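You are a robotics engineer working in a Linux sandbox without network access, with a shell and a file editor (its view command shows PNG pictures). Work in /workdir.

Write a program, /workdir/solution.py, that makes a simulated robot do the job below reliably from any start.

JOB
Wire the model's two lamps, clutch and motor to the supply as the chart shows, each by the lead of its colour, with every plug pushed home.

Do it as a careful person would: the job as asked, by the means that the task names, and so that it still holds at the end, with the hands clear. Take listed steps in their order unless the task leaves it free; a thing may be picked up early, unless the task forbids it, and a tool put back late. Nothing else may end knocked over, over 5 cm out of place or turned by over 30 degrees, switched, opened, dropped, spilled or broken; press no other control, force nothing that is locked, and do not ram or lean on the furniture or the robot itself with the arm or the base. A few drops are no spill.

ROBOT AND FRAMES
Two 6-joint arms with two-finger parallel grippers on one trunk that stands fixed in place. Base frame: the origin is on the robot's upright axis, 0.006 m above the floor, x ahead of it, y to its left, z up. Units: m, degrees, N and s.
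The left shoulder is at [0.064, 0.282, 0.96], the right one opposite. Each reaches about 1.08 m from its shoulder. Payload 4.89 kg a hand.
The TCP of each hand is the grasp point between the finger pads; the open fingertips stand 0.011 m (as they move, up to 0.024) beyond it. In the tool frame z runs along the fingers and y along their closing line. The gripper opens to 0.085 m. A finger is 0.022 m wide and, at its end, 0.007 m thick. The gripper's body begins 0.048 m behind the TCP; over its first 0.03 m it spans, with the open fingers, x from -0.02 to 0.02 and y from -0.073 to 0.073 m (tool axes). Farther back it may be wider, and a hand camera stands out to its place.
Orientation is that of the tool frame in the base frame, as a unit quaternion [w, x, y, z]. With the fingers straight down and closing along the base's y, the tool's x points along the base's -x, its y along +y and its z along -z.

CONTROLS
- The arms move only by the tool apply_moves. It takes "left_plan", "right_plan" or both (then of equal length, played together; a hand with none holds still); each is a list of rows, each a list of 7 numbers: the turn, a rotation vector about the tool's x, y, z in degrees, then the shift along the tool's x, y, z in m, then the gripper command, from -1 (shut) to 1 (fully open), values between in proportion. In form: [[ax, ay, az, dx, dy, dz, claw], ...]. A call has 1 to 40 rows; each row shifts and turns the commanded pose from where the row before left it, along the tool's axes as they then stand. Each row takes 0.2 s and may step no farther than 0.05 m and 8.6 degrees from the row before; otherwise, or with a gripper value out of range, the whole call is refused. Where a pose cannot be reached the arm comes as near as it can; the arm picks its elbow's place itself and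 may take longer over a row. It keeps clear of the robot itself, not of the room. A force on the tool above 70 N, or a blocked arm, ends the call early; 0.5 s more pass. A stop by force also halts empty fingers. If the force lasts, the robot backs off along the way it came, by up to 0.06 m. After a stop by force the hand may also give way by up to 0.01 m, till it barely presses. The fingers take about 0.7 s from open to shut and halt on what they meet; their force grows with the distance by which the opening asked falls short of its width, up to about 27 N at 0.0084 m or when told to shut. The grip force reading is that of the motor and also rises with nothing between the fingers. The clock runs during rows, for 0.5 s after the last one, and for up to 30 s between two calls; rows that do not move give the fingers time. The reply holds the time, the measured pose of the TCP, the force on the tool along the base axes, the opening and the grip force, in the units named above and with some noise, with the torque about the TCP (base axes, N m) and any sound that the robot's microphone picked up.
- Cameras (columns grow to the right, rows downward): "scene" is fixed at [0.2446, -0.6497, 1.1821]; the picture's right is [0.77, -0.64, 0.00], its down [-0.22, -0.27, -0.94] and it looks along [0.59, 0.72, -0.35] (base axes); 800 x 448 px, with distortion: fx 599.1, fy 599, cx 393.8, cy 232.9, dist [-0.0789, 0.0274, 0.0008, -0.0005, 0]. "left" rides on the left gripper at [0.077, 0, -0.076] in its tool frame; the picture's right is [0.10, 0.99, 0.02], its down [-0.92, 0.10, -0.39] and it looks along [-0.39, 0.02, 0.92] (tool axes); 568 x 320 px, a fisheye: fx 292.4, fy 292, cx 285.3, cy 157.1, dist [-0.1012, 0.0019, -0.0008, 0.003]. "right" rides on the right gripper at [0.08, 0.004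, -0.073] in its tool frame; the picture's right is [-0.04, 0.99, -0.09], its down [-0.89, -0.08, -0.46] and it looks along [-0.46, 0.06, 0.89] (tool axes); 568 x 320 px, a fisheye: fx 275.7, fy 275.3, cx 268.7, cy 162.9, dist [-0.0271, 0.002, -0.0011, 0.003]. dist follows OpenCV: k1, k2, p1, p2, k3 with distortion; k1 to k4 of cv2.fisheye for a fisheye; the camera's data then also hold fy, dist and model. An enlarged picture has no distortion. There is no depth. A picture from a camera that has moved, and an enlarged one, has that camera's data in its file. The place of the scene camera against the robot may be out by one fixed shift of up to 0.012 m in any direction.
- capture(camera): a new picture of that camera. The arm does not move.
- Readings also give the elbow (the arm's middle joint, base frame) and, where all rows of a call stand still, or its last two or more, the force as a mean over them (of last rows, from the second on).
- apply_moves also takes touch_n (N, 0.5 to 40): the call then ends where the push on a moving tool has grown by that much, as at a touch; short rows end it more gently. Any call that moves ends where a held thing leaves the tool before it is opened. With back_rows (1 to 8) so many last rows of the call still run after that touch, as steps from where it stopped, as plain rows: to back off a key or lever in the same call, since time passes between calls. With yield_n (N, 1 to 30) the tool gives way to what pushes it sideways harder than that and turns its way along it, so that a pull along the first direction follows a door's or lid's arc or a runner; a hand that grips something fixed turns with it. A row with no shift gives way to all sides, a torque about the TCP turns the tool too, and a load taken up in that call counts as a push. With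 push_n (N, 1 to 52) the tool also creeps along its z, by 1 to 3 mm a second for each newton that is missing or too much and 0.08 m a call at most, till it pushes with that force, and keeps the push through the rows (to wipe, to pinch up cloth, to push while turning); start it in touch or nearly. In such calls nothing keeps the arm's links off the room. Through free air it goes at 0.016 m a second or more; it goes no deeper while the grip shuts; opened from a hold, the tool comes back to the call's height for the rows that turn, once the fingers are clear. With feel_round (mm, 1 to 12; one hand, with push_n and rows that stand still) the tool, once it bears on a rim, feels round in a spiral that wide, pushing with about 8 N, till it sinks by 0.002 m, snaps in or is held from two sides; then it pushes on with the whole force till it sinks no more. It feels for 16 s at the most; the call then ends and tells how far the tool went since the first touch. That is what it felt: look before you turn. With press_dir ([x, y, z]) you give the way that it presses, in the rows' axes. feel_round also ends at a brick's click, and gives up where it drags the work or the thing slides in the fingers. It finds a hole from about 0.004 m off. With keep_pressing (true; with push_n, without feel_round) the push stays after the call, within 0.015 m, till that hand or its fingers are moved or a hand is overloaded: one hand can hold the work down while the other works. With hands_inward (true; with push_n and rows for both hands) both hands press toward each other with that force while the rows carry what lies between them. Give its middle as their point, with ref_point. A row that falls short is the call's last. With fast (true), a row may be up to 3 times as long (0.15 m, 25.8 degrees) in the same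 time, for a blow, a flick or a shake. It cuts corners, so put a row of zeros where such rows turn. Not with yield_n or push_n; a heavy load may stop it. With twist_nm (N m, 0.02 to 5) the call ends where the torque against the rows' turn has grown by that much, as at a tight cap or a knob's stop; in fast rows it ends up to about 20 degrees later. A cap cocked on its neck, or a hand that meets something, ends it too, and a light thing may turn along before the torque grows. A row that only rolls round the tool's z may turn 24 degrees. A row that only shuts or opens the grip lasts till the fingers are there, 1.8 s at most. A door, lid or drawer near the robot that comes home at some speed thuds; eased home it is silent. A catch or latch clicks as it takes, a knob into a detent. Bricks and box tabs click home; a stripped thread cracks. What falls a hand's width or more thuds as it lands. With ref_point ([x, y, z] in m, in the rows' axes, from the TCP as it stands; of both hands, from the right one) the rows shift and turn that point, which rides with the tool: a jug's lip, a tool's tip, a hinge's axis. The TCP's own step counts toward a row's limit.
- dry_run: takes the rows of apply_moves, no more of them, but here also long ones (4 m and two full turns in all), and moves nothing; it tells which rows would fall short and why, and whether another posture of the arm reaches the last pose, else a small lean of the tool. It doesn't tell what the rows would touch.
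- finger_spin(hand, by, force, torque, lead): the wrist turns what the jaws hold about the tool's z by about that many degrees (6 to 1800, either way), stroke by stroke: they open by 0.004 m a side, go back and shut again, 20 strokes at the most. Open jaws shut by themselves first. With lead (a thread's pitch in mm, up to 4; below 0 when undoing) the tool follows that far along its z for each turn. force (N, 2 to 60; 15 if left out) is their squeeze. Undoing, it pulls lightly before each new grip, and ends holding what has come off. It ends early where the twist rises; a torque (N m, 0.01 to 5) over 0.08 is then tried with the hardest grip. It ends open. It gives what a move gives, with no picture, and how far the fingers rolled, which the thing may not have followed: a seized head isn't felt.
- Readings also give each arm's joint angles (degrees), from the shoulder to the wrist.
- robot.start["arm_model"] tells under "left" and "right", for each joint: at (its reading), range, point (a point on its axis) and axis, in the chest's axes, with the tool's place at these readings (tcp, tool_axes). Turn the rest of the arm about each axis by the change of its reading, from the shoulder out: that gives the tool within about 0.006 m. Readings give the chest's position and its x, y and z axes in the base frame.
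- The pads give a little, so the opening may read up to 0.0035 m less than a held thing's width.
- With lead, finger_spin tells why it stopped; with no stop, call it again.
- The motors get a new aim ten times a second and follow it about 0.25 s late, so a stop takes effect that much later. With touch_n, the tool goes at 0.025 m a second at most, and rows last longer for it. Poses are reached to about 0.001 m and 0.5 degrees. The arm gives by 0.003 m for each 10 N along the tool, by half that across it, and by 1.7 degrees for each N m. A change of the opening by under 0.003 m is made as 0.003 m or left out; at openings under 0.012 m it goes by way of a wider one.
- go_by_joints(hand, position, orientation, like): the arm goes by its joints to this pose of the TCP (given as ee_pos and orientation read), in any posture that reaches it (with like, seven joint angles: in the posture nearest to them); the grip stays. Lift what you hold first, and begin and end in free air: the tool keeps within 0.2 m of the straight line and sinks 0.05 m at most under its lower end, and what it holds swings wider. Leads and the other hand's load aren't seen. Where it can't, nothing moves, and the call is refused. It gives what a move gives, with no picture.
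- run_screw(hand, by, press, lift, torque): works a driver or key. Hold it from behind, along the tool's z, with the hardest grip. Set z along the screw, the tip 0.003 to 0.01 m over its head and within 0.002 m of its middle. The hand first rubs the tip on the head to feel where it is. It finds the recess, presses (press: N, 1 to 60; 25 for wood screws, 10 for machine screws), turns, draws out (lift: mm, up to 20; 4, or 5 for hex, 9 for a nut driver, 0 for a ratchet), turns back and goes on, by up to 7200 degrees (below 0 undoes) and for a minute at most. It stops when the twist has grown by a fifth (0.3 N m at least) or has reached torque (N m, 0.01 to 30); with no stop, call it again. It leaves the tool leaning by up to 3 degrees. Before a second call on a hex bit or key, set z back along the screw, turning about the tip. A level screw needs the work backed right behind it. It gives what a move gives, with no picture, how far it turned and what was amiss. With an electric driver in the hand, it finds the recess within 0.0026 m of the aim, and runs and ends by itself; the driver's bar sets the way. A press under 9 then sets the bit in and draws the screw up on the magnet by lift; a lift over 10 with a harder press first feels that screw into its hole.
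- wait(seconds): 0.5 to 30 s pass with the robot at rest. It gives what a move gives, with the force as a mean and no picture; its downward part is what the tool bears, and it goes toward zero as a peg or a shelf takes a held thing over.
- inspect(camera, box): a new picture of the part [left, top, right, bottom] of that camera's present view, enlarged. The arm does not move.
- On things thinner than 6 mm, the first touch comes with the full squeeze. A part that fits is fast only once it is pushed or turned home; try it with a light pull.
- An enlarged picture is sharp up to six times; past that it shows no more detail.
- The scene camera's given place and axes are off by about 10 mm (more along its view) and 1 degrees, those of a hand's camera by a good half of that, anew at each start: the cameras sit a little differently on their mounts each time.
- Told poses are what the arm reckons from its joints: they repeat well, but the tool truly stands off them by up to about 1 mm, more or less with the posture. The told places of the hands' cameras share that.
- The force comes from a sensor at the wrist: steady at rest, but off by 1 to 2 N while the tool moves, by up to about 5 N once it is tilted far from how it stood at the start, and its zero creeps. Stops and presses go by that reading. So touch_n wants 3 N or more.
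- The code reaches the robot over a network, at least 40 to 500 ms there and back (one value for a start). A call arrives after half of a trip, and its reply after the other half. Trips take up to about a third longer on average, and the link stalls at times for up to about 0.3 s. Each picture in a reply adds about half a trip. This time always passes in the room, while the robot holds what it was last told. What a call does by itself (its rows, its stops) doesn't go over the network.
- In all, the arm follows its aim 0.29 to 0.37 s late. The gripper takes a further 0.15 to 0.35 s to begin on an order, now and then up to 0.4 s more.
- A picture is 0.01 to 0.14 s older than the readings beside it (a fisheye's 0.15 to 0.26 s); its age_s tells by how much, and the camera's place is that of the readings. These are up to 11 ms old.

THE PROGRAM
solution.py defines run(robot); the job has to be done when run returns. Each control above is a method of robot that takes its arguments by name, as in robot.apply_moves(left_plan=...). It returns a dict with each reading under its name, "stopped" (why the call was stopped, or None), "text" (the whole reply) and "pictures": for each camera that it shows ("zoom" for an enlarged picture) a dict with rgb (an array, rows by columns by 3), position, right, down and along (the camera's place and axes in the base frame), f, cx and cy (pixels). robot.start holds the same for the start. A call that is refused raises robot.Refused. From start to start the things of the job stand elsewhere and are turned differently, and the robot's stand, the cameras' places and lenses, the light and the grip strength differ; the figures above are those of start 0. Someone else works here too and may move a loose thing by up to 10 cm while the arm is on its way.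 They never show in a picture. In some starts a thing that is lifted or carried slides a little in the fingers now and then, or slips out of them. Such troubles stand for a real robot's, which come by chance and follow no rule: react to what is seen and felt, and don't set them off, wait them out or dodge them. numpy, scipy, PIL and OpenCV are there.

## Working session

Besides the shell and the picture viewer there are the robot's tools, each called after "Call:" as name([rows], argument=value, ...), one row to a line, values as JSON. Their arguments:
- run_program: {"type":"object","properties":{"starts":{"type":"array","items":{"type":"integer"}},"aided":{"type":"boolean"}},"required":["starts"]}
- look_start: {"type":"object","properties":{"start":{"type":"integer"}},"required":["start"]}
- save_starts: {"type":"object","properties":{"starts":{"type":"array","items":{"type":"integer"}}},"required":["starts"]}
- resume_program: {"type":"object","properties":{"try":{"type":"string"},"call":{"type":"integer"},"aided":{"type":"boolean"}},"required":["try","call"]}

Start 0 reads:
time_s: 0.0
left_ee_pos: [0.6178, 0.3018, 1.0444]
left_orientation: [0.0, 0.0, 1.0, -0.001]
left_contact_force: [0.0, 0.0, 0.0]
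left_moment: [0.0, 0.0, 0.0]
left_width: 0.0851
left_gripper_force: 0.0
left_joint angles: [-1.7, 9.9, 0.0, 93.7, 103.7, 89.9, -1.7]
left_elbow: [0.133, 0.4151, 1.3789]
right_ee_pos: [0.5219, -0.2038, 1.0544]
right_orientation: [0.0, 0.0, 1.0, 0.0]
right_contact_force: [0.0, 0.0, 0.0]
right_moment: [0.0, 0.0, 0.0]
right_width: 0.0851
right_gripper_force: 0.1
right_joint angles: [9.8, 1.4, 0.0, 101.6, 103.0, 90.0, 9.8]
right_elbow: [0.0691, -0.4111, 1.3848]
chest position: [-0.0001, -0.0, 0.96]
chest axes: [[1.0, 0.0, 0.0], [0.0, 1.0, 0.0], [0.0, 0.0, 1.0]]
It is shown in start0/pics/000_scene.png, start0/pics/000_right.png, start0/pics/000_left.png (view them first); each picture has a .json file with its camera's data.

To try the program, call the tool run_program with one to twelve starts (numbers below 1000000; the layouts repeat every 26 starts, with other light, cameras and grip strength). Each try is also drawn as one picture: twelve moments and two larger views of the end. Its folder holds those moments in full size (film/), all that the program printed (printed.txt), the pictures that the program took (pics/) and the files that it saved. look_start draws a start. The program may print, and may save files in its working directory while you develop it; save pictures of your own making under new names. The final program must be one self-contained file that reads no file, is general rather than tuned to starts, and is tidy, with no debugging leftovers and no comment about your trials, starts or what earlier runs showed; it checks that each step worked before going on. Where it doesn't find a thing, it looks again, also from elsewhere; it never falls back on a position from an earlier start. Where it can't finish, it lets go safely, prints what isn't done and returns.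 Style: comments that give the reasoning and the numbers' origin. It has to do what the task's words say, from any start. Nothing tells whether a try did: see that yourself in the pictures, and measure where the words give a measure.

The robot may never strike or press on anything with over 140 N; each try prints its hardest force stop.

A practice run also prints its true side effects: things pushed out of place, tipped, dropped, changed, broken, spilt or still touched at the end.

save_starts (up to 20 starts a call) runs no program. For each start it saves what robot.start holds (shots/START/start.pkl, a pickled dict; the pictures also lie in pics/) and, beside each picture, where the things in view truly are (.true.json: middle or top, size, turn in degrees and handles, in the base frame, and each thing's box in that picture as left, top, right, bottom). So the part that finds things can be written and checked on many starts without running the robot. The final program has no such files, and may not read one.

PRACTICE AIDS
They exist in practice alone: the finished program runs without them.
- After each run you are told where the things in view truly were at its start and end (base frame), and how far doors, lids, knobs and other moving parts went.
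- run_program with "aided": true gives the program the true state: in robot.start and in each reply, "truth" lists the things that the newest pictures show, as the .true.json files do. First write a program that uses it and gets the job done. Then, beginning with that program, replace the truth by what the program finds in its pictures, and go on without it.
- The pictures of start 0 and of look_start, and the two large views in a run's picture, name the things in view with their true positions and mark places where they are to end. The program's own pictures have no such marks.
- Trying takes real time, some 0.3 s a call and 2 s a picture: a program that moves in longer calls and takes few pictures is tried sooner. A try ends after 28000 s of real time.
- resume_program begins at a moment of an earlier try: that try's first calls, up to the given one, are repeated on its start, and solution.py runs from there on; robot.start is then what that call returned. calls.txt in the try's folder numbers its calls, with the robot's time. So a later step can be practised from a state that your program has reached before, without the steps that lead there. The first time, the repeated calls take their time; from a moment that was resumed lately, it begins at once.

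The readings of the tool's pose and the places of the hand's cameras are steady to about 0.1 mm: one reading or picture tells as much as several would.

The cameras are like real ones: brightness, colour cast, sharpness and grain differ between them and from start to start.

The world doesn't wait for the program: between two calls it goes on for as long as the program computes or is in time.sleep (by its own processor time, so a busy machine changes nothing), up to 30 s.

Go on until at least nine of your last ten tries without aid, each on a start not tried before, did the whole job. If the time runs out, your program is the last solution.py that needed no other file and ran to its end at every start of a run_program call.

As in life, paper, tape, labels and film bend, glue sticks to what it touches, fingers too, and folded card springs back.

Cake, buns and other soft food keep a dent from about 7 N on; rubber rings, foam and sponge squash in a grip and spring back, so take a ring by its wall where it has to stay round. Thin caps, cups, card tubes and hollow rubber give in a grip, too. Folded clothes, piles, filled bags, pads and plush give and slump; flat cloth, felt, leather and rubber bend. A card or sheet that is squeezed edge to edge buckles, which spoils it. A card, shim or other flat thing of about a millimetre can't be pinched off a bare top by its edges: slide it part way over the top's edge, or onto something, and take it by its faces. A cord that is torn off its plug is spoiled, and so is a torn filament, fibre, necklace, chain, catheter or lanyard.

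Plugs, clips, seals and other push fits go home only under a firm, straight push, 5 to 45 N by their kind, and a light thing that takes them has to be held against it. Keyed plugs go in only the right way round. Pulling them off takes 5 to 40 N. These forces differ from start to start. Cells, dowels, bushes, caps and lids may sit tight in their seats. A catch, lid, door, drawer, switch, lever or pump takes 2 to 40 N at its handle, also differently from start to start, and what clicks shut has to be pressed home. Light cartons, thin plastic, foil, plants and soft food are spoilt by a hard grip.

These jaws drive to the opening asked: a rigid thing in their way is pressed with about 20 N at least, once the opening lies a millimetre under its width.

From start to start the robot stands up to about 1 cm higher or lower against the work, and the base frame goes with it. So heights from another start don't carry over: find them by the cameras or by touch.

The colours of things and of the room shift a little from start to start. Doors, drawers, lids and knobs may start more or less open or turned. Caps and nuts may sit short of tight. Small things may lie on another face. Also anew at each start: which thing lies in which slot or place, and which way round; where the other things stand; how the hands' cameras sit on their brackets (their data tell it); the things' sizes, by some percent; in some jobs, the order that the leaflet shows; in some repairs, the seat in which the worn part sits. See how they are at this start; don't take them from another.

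```bash
cd /workdir; ls -laR . | head -50; cat start0/pics/*.json; nproc; free -g; python3 -c "import cv2, numpy, scipy; print(cv2.__version__, numpy.__version__, scipy.__version__)"
```

```text
.:
total 16
drwxr-xr-x  4 agent agent 4096 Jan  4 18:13 .
drwxr-xr-x 22 root  root  4096 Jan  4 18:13 ..
drwxr-xr-x  2 agent agent 4096 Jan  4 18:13 pics
drwxr-xr-x  3 agent agent 4096 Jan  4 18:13 start0

./pics:
total 8
drwxr-xr-x 2 agent agent 4096 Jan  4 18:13 .
drwxr-xr-x 4 agent agent 4096 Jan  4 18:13 ..

./start0:
total 12
drwxr-xr-x 3 agent agent 4096 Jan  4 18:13 .
drwxr-xr-x 4 agent agent 4096 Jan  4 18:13 ..
drwxr-xr-x 2 agent agent 4096 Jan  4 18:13 pics

./start0/pics:
total 1032
drwxr-xr-x 2 agent agent   4096 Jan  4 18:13 .
drwxr-xr-x 3 agent agent   4096 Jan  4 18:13 ..
-rw-r--r-- 1 agent agent    275 Jan  1  1970 000_left.json
-rw-r--r-- 1 agent agent 296175 Jan  1  1970 000_left.png
-rw-r--r-- 1 agent agent    273 Jan  1  1970 000_right.json
-rw-r--r-- 1 agent agent 230422 Jan  1  1970 000_right.png
-rw-r--r-- 1 agent agent    278 Jan  1  1970 000_scene.json
-rw-r--r-- 1 agent agent 499929 Jan  1  1970 000_scene.png
{"position": [0.5406, 0.3027, 1.1198], "right": [-0.1001, 0.9948, -0.0179], "down": [0.9173, 0.0993, 0.3856], "along": [0.3853, 0.0222, -0.9225], "f": 292.4, "cx": 285.3, "cy": 157.1, "fy": 292.0, "dist": [-0.1012, 0.0019, -0.0008, 0.003], "model": "fisheye", "age_s": 0.188}{"position": [0.441, -0.1999, 1.1274], "right": [0.0457, 0.9949, 0.0897], "down": [0.8859, -0.0819, 0.4567], "along": [0.4617, 0.0586, -0.8851], "f": 275.7, "cx": 268.7, "cy": 162.9, "fy": 275.3, "dist": [-0.0271, 0.002, -0.0011, 0.003], "model": "fisheye", "age_s": 0.172}{"position": [0.2446, -0.6497, 1.1821], "right": [0.7722, -0.6354, 0.0], "down": [-0.2242, -0.2725, -0.9357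], "along": [0.5945, 0.7225, -0.3529], "f": 599.1, "cx": 393.8, "cy": 232.9, "fy": 599.0, "dist": [-0.0789, 0.0274, 0.0008, -0.0005, 0], "model": "radial", "age_s": 0.086}2
               total        used        free      shared  buff/cache   available
Mem:               3           0           3           0           0           3
Swap:              0           0           0
4.12.0 2.3.5 1.16.1
```

View /workdir/start0/pics/000_scene.png

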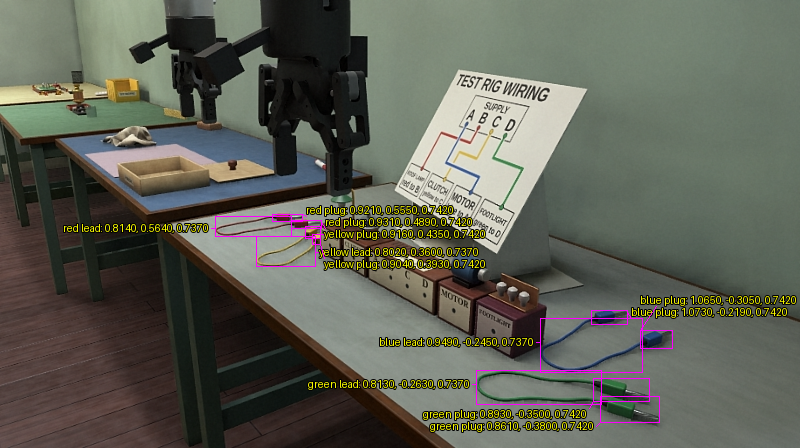

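View /workdir/start0/pics/000_right.png

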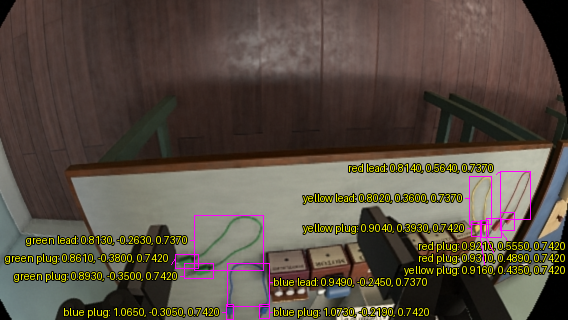

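View /workdir/start0/pics/000_left.png

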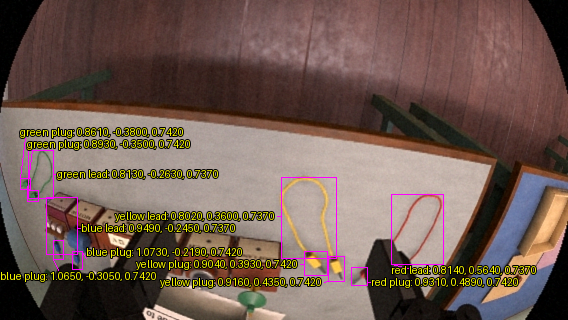

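Call:
save_starts(starts=[0,1,2,3,4,5,6,7,8,9,10,11,12,13,14,15,16,17,18,19])

```text
shots/0: start.pkl, pics/000_scene.true.json, pics/000_right.true.json, pics/000_left.true.json
shots/1: start.pkl, pics/000_scene.true.json, pics/000_right.true.json, pics/000_left.true.json
shots/2: start.pkl, pics/000_scene.true.json, pics/000_right.true.json, pics/000_left.true.json
shots/3: start.pkl, pics/000_scene.true.json, pics/000_right.true.json, pics/000_left.true.json
shots/4: start.pkl, pics/000_scene.true.json, pics/000_right.true.json, pics/000_left.true.json
shots/5: start.pkl, pics/000_scene.true.json, pics/000_right.true.json, pics/000_left.true.json
shots/6: start.pkl, pics/000_scene.true.json, pics/000_right.true.json, pics/000_left.true.json
shots/7: start.pkl, pics/000_scene.true.json, pics/000_right.true.json, pics/000_left.true.json
shots/8: start.pkl, pics/000_scene.true.json, pics/000_right.true.json, pics/000_left.true.json
shots/9: start.pkl, pics/000_scene.true.json, pics/000_right.true.json, pics/000_left.true.json
shots/10: start.pkl, pics/000_scene.true.json, pics/000_right.true.json, pics/000_left.true.json
shots/11: start.pkl, pics/000_scene.true.json, pics/000_right.true.json, pics/000_left.true.json
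shots/12: start.pkl, pics/000_scene.true.json, pics/000_right.true.json, pics/000_left.true.json
shots/13: start.pkl, pics/000_scene.true.json, pics/000_right.true.json, pics/000_left.true.json
shots/14: start.pkl, pics/000_scene.true.json, pics/000_right.true.json, pics/000_left.true.json
shots/15: start.pkl, pics/000_scene.true.json, pics/000_right.true.json, pics/000_left.true.json
shots/16: start.pkl, pics/000_scene.true.json, pics/000_right.true.json, pics/000_left.true.json
shots/17: start.pkl, pics/000_scene.true.json, pics/000_right.true.json, pics/000_left.true.json
shots/18: start.pkl, pics/000_scene.true.json, pics/000_right.true.json, pics/000_left.true.json
shots/19: start.pkl, pics/000_scene.true.json, pics/000_right.true.json, pics/000_left.true.json
```

Call:
save_starts(starts=[20,21,22,23,24,25,26,27,28,29,30,31,32,33,34,35,36,37,38,39])

```text
shots/20: start.pkl, pics/000_scene.true.json, pics/000_right.true.json, pics/000_left.true.json
shots/21: start.pkl, pics/000_scene.true.json, pics/000_right.true.json, pics/000_left.true.json
shots/22: start.pkl, pics/000_scene.true.json, pics/000_right.true.json, pics/000_left.true.json
shots/23: start.pkl, pics/000_scene.true.json, pics/000_right.true.json, pics/000_left.true.json
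shots/24: start.pkl, pics/000_scene.true.json, pics/000_right.true.json, pics/000_left.true.json
shots/25: start.pkl, pics/000_scene.true.json, pics/000_right.true.json, pics/000_left.true.json
shots/26: start.pkl, pics/000_scene.true.json, pics/000_right.true.json, pics/000_left.true.json
shots/27: start.pkl, pics/000_scene.true.json, pics/000_right.true.json, pics/000_left.true.json
shots/28: start.pkl, pics/000_scene.true.json, pics/000_right.true.json, pics/000_left.true.json
shots/29: start.pkl, pics/000_scene.true.json, pics/000_right.true.json, pics/000_left.true.json
shots/30: start.pkl, pics/000_scene.true.json, pics/000_right.true.json, pics/000_left.true.json
shots/31: start.pkl, pics/000_scene.true.json, pics/000_right.true.json, pics/000_left.true.json
shots/32: start.pkl, pics/000_scene.true.json, pics/000_right.true.json, pics/000_left.true.json
shots/33: start.pkl, pics/000_scene.true.json, pics/000_right.true.json, pics/000_left.true.json
shots/34: start.pkl, pics/000_scene.true.json, pics/000_right.true.json, pics/000_left.true.json
shots/35: start.pkl, pics/000_scene.true.json, pics/000_right.true.json, pics/000_left.true.json
shots/36: start.pkl, pics/000_scene.true.json, pics/000_right.true.json, pics/000_left.true.json
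shots/37: start.pkl, pics/000_scene.true.json, pics/000_right.true.json, pics/000_left.true.json
shots/38: start.pkl, pics/000_scene.true.json, pics/000_right.true.json, pics/000_left.true.json
shots/39: start.pkl, pics/000_scene.true.json, pics/000_right.true.json, pics/000_left.true.json
```

```bash
cd /workdir; ls shots/0 shots/0/pics; cat shots/0/pics/000_scene.true.json; echo; python3 -c "
import pickle
d=pickle.load(open('shots/0/start.pkl','rb'))
for k,v in d.items():
    if k=='pictures':
        for c,p in v.items(): print(c,{a:(b if a!='rgb' else (b.shape,b.dtype)) for a,b in p.items()})
    else: print(k,v)
"
```

```text
shots/0:
pics
start.pkl

shots/0/pics:
000_left.json
000_left.png
000_left.true.json
000_right.json
000_right.png
000_right.true.json
000_scene.json
000_scene.png
000_scene.true.json
{"time_s": 0.0, "things": [{"name": "red lead", "centre": [0.814, 0.564, 0.737], "corners": [[0.898, 0.507, 0.742], [0.891, 0.579, 0.742], [0.759, 0.6, 0.736], [0.748, 0.551, 0.736]], "top_z": 0.742, "box": [215, 216, 291, 236]}, {"name": "red plug", "centre": [0.921, 0.555, 0.742], "size": [0.016, 0.016, 0.061], "yaw": -128.0, "tilt": 90, "foot_top_z": [0.734, 0.75], "box": [272, 214, 302, 221]}, {"name": "red plug", "centre": [0.931, 0.489, 0.742], "size": [0.016, 0.016, 0.061], "yaw": -119.0, "tilt": 90, "foot_top_z": [0.734, 0.75], "box": [291, 220, 321, 228]}, {"name": "yellow lead", "centre": [0.802, 0.36, 0.737], "corners": [[0.756, 0.316, 0.736], [0.875, 0.368, 0.742], [0.883, 0.417, 0.742], [0.736, 0.363, 0.736]], "top_z": 0.742, "box": [256, 236, 315, 266]}, {"name": "yellow plug", "centre": [0.916, 0.435, 0.742], "size": [0.016, 0.016, 0.061], "yaw": -62.0, "tilt": 90, "foot_top_z": [0.734, 0.75], "box": [305, 226, 320, 238]}, {"name": "yellow plug",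 "centre": [0.904, 0.393, 0.742], "size": [0.016, 0.016, 0.061], "yaw": -49.0, "tilt": 90, "foot_top_z": [0.734, 0.75], "box": [312, 234, 320, 244]}, {"name": "blue lead", "centre": [0.949, -0.245, 0.737], "corners": [[1.028, -0.299, 0.742], [1.038, -0.207, 0.742], [0.893, -0.216, 0.736], [0.884, -0.264, 0.736]], "top_z": 0.742, "box": [540, 318, 642, 372]}, {"name": "blue plug", "centre": [1.073, -0.219, 0.742], "size": [0.016, 0.016, 0.061], "yaw": -109.0, "tilt": 90, "foot_top_z": [0.734, 0.75], "box": [591, 310, 627, 324]}, {"name": "blue plug", "centre": [1.065, -0.305, 0.742], "size": [0.016, 0.016, 0.061], "yaw": -99.0, "tilt": 90, "foot_top_z": [0.734, 0.75], "box": [640, 330, 672, 348]}, {"name": "green lead", "centre": [0.813, -0.263, 0.737], "corners": [[0.849, -0.345, 0.742], [0.879, -0.315, 0.742], [0.784, -0.203, 0.736], [0.753, -0.235, 0.736]], "top_z": 0.742, "box": [476, 370, 601, 404]}, {"name": "green plug", "centre": [0.893, -0.35, 0.742], "size": [0.016, 0.016, 0.061], "yaw": -159.0, "tilt": 90, "foot_top_z": [0.734, 0.75], "box": [593, 378, 649, 401]}, {"name": "green plug", "centre": [0.861, -0.38, 0.742], "size": [0.016, 0.016, 0.061], "yaw": -160.0, "tilt": 90, "foot_top_z": [0.734, 0.75], "box": [600, 396, 659, 422]}]}
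stopped None
text time_s: 0.0
left_ee_pos: [0.6178, 0.3018, 1.0444]
left_orientation: [0.0, 0.0, 1.0, -0.001]
left_contact_force: [0.0, 0.0, 0.0]
left_moment: [0.0, 0.0, 0.0]
left_width: 0.0851
left_gripper_force: 0.0
left_joint angles: [-1.7, 9.9, 0.0, 93.7, 103.7, 89.9, -1.7]
left_elbow: [0.133, 0.4151, 1.3789]
right_ee_pos: [0.5219, -0.2038, 1.0544]
right_orientation: [0.0, 0.0, 1.0, 0.0]
right_contact_force: [0.0, 0.0, 0.0]
right_moment: [0.0, 0.0, 0.0]
right_width: 0.0851
right_gripper_force: 0.1
right_joint angles: [9.8, 1.4, 0.0, 101.6, 103.0, 90.0, 9.8]
right_elbow: [0.0691, -0.4111, 1.3848]
chest position: [-0.0001, -0.0, 0.96]
chest axes: [[1.0, 0.0, 0.0], [0.0, 1.0, 0.0], [0.0, 0.0, 1.0]]
time_s 0.0
left_ee_pos [0.6178, 0.3018, 1.0444]
left_orientation [0.0, 0.0, 1.0, -0.001]
left_contact_force [0.0, 0.0, 0.0]
left_moment [0.0, 0.0, 0.0]
left_width 0.0851
left_gripper_force 0.0
left_joint angles [-1.7, 9.9, 0.0, 93.7, 103.7, 89.9, -1.7]
left_elbow [0.133, 0.4151, 1.3789]
right_ee_pos [0.5219, -0.2038, 1.0544]
right_orientation [0.0, 0.0, 1.0, 0.0]
right_contact_force [0.0, 0.0, 0.0]
right_moment [0.0, 0.0, 0.0]
right_width 0.0851
right_gripper_force 0.1
right_joint angles [9.8, 1.4, 0.0, 101.6, 103.0, 90.0, 9.8]
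right_elbow [0.0691, -0.4111, 1.3848]
chest position [-0.0001, -0.0, 0.96]
chest axes [[1.0, 0.0, 0.0], [0.0, 1.0, 0.0], [0.0, 0.0, 1.0]]
scene {'position': array([ 0.2446, -0.6497,  1.1821]), 'right': array([ 0.7722, -0.6354,  0.    ]), 'down': array([-0.2242, -0.2725, -0.9357]), 'along': array([ 0.5945,  0.7225, -0.3529]), 'f': 599.1, 'cx': 393.8, 'cy': 232.9, 'fy': 599.0, 'dist': array([-0.0789,  0.0274,  0.0008, -0.0005,  0.    ]), 'model': 'radial', 'age_s': 0.086, 'rgb': ((448, 800, 3), dtype('uint8'))}
right {'position': array([ 0.441 , -0.1999,  1.1274]), 'right': array([0.0457, 0.9949, 0.0897]), 'down': array([ 0.8859, -0.0819,  0.4567]), 'along': array([ 0.4617,  0.0586, -0.8851]), 'f': 275.7, 'cx': 268.7, 'cy': 162.9, 'fy': 275.3, 'dist': array([-0.0271,  0.002 , -0.0011,  0.003 ]), 'model': 'fisheye', 'age_s': 0.172, 'rgb': ((320, 568, 3), dtype('uint8'))}
left {'position': array([0.5406, 0.3027, 1.1198]), 'right': array([-0.1001,  0.9948, -0.0179]), 'down': array([0.9173, 0.0993, 0.3856]), 'along': array([ 0.3853,  0.0222, -0.9225]), 'f': 292.4, 'cx': 285.3, 'cy': 157.1, 'fy': 292.0, 'dist': array([-0.1012,  0.0019, -0.0008,  0.003 ]), 'model': 'fisheye', 'age_s': 0.188, 'rgb': ((320, 568, 3), dtype('uint8'))}
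arm_model {'left': {'at': [-1.69, 9.88, 0.0, 93.74, 103.67, 89.87, -1.73], 'range': [[-170.0, 170.0], [-95.0, 112.0], [0.0, 0.0], [2.0, 164.0], [-66.0, 273.0], [-170.0, 170.0], [-175.0, 175.0]], 'point': [[0.06, 0.42, 0.0], [0.0641, 0.2821, 0.0], [0.0641, 0.2821, 0.0], [0.1331, 0.4152, 0.4187], [0.5139, 0.4264, 0.3263], [0.5177, 0.2994, 0.3263], [0.6177, 0.3021, 0.2264]], 'axis': [[0.0, 0.0, -1.0], [-0.0295, 0.9996, 0.0], [0.0, 0.0, 0.0], [-0.0295, 0.9996, 0.0], [0.0295, -0.9996, 0.0], [0.9996, 0.0295, 0.0007], [-0.0008, 0.0023, 1.0]], 'slides': [False, False, False, False, False, False, False], 'tcp': [0.6178, 0.3018, 0.0844], 'tool_axes': [[-1.0, 0.0008, -0.0008], [0.0008, 1.0, -0.0023], [0.0008, -0.0023, -1.0]]}, 'right': {'at': [9.84, 1.37, 0.0, 101.65, 103.01, 89.96, 9.85], 'range': [[-170.0, 170.0], [-95.0, 112.0], [0.0, 0.0], [2.0, 164.0], [-66.0, 273.0], [-170.0, 170.0], [-175.0, 175.0]], 'point': [[0.06, -0.42, 0.0], [0.0364, -0.284, 0.0], [0.0364, -0.284, 0.0], [0.0688, -0.4114, 0.4249], [0.4451, -0.3461, 0.3365], [0.4234, -0.221, 0.3365], [0.5219, -0.2038, 0.2365]], 'axis': [[0.0, 0.0, 1.0], [-0.1709, 0.9853, 0.0], [0.0, 0.0, 0.0], [-0.1709, 0.9853, 0.0], [0.1709, -0.9853, 0.0], [-0.9853, -0.1709, 0.0002], [-0.0003, 0.0006, -1.0]], 'slides': [False, False, False, False, False, False, False], 'tcp': [0.5219, -0.2037, 0.0945], 'tool_axes': [[-1.0, 0.0002, 0.0003], [0.0002, 1.0, 0.0006], [-0.0003, 0.0006, -1.0]]}}
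```

```bash
cd /workdir; mkdir -p tmp; cat > mont.py <<'E'
import sys, cv2, numpy as np
def mont(files, cols, out, scale=1.0, crop=None):
    ims=[]
    for f in files:
        im=cv2.imread(f) if isinstance(f,str) else f
        if crop: im=im[crop[1]:crop[3],crop[0]:crop[2]]
        im=cv2.resize(im,None,fx=scale,fy=scale,interpolation=cv2.INTER_AREA if scale<1 else cv2.INTER_CUBIC)
        if isinstance(f,str): cv2.putText(im,f[-32:],(3,12),0,0.4,(0,255,255),1)
        ims.append(im)
    h=max(i.shape[0] for i in ims); w=max(i.shape[1] for i in ims)
    rows=(len(ims)+cols-1)//cols
    o=np.zeros((rows*h,cols*w,3),np.uint8)
    for k,i in enumerate(ims):
        o[k//cols*h:k//cols*h+i.shape[0],k%cols*w:k%cols*w+i.shape[1]]=i
    cv2.imwrite(out,o)
if __name__=='__main__':
    mont(sys.argv[4:],int(sys.argv[1]),sys.argv[3],float(sys.argv[2]))
E
python3 mont.py 3 0.8 tmp/m1.png shots/{0..11}/pics/000_scene.png; python3 mont.py 3 0.8 tmp/m2.png shots/{12..26}/pics/000_scene.png
```

```text
(no output)
```

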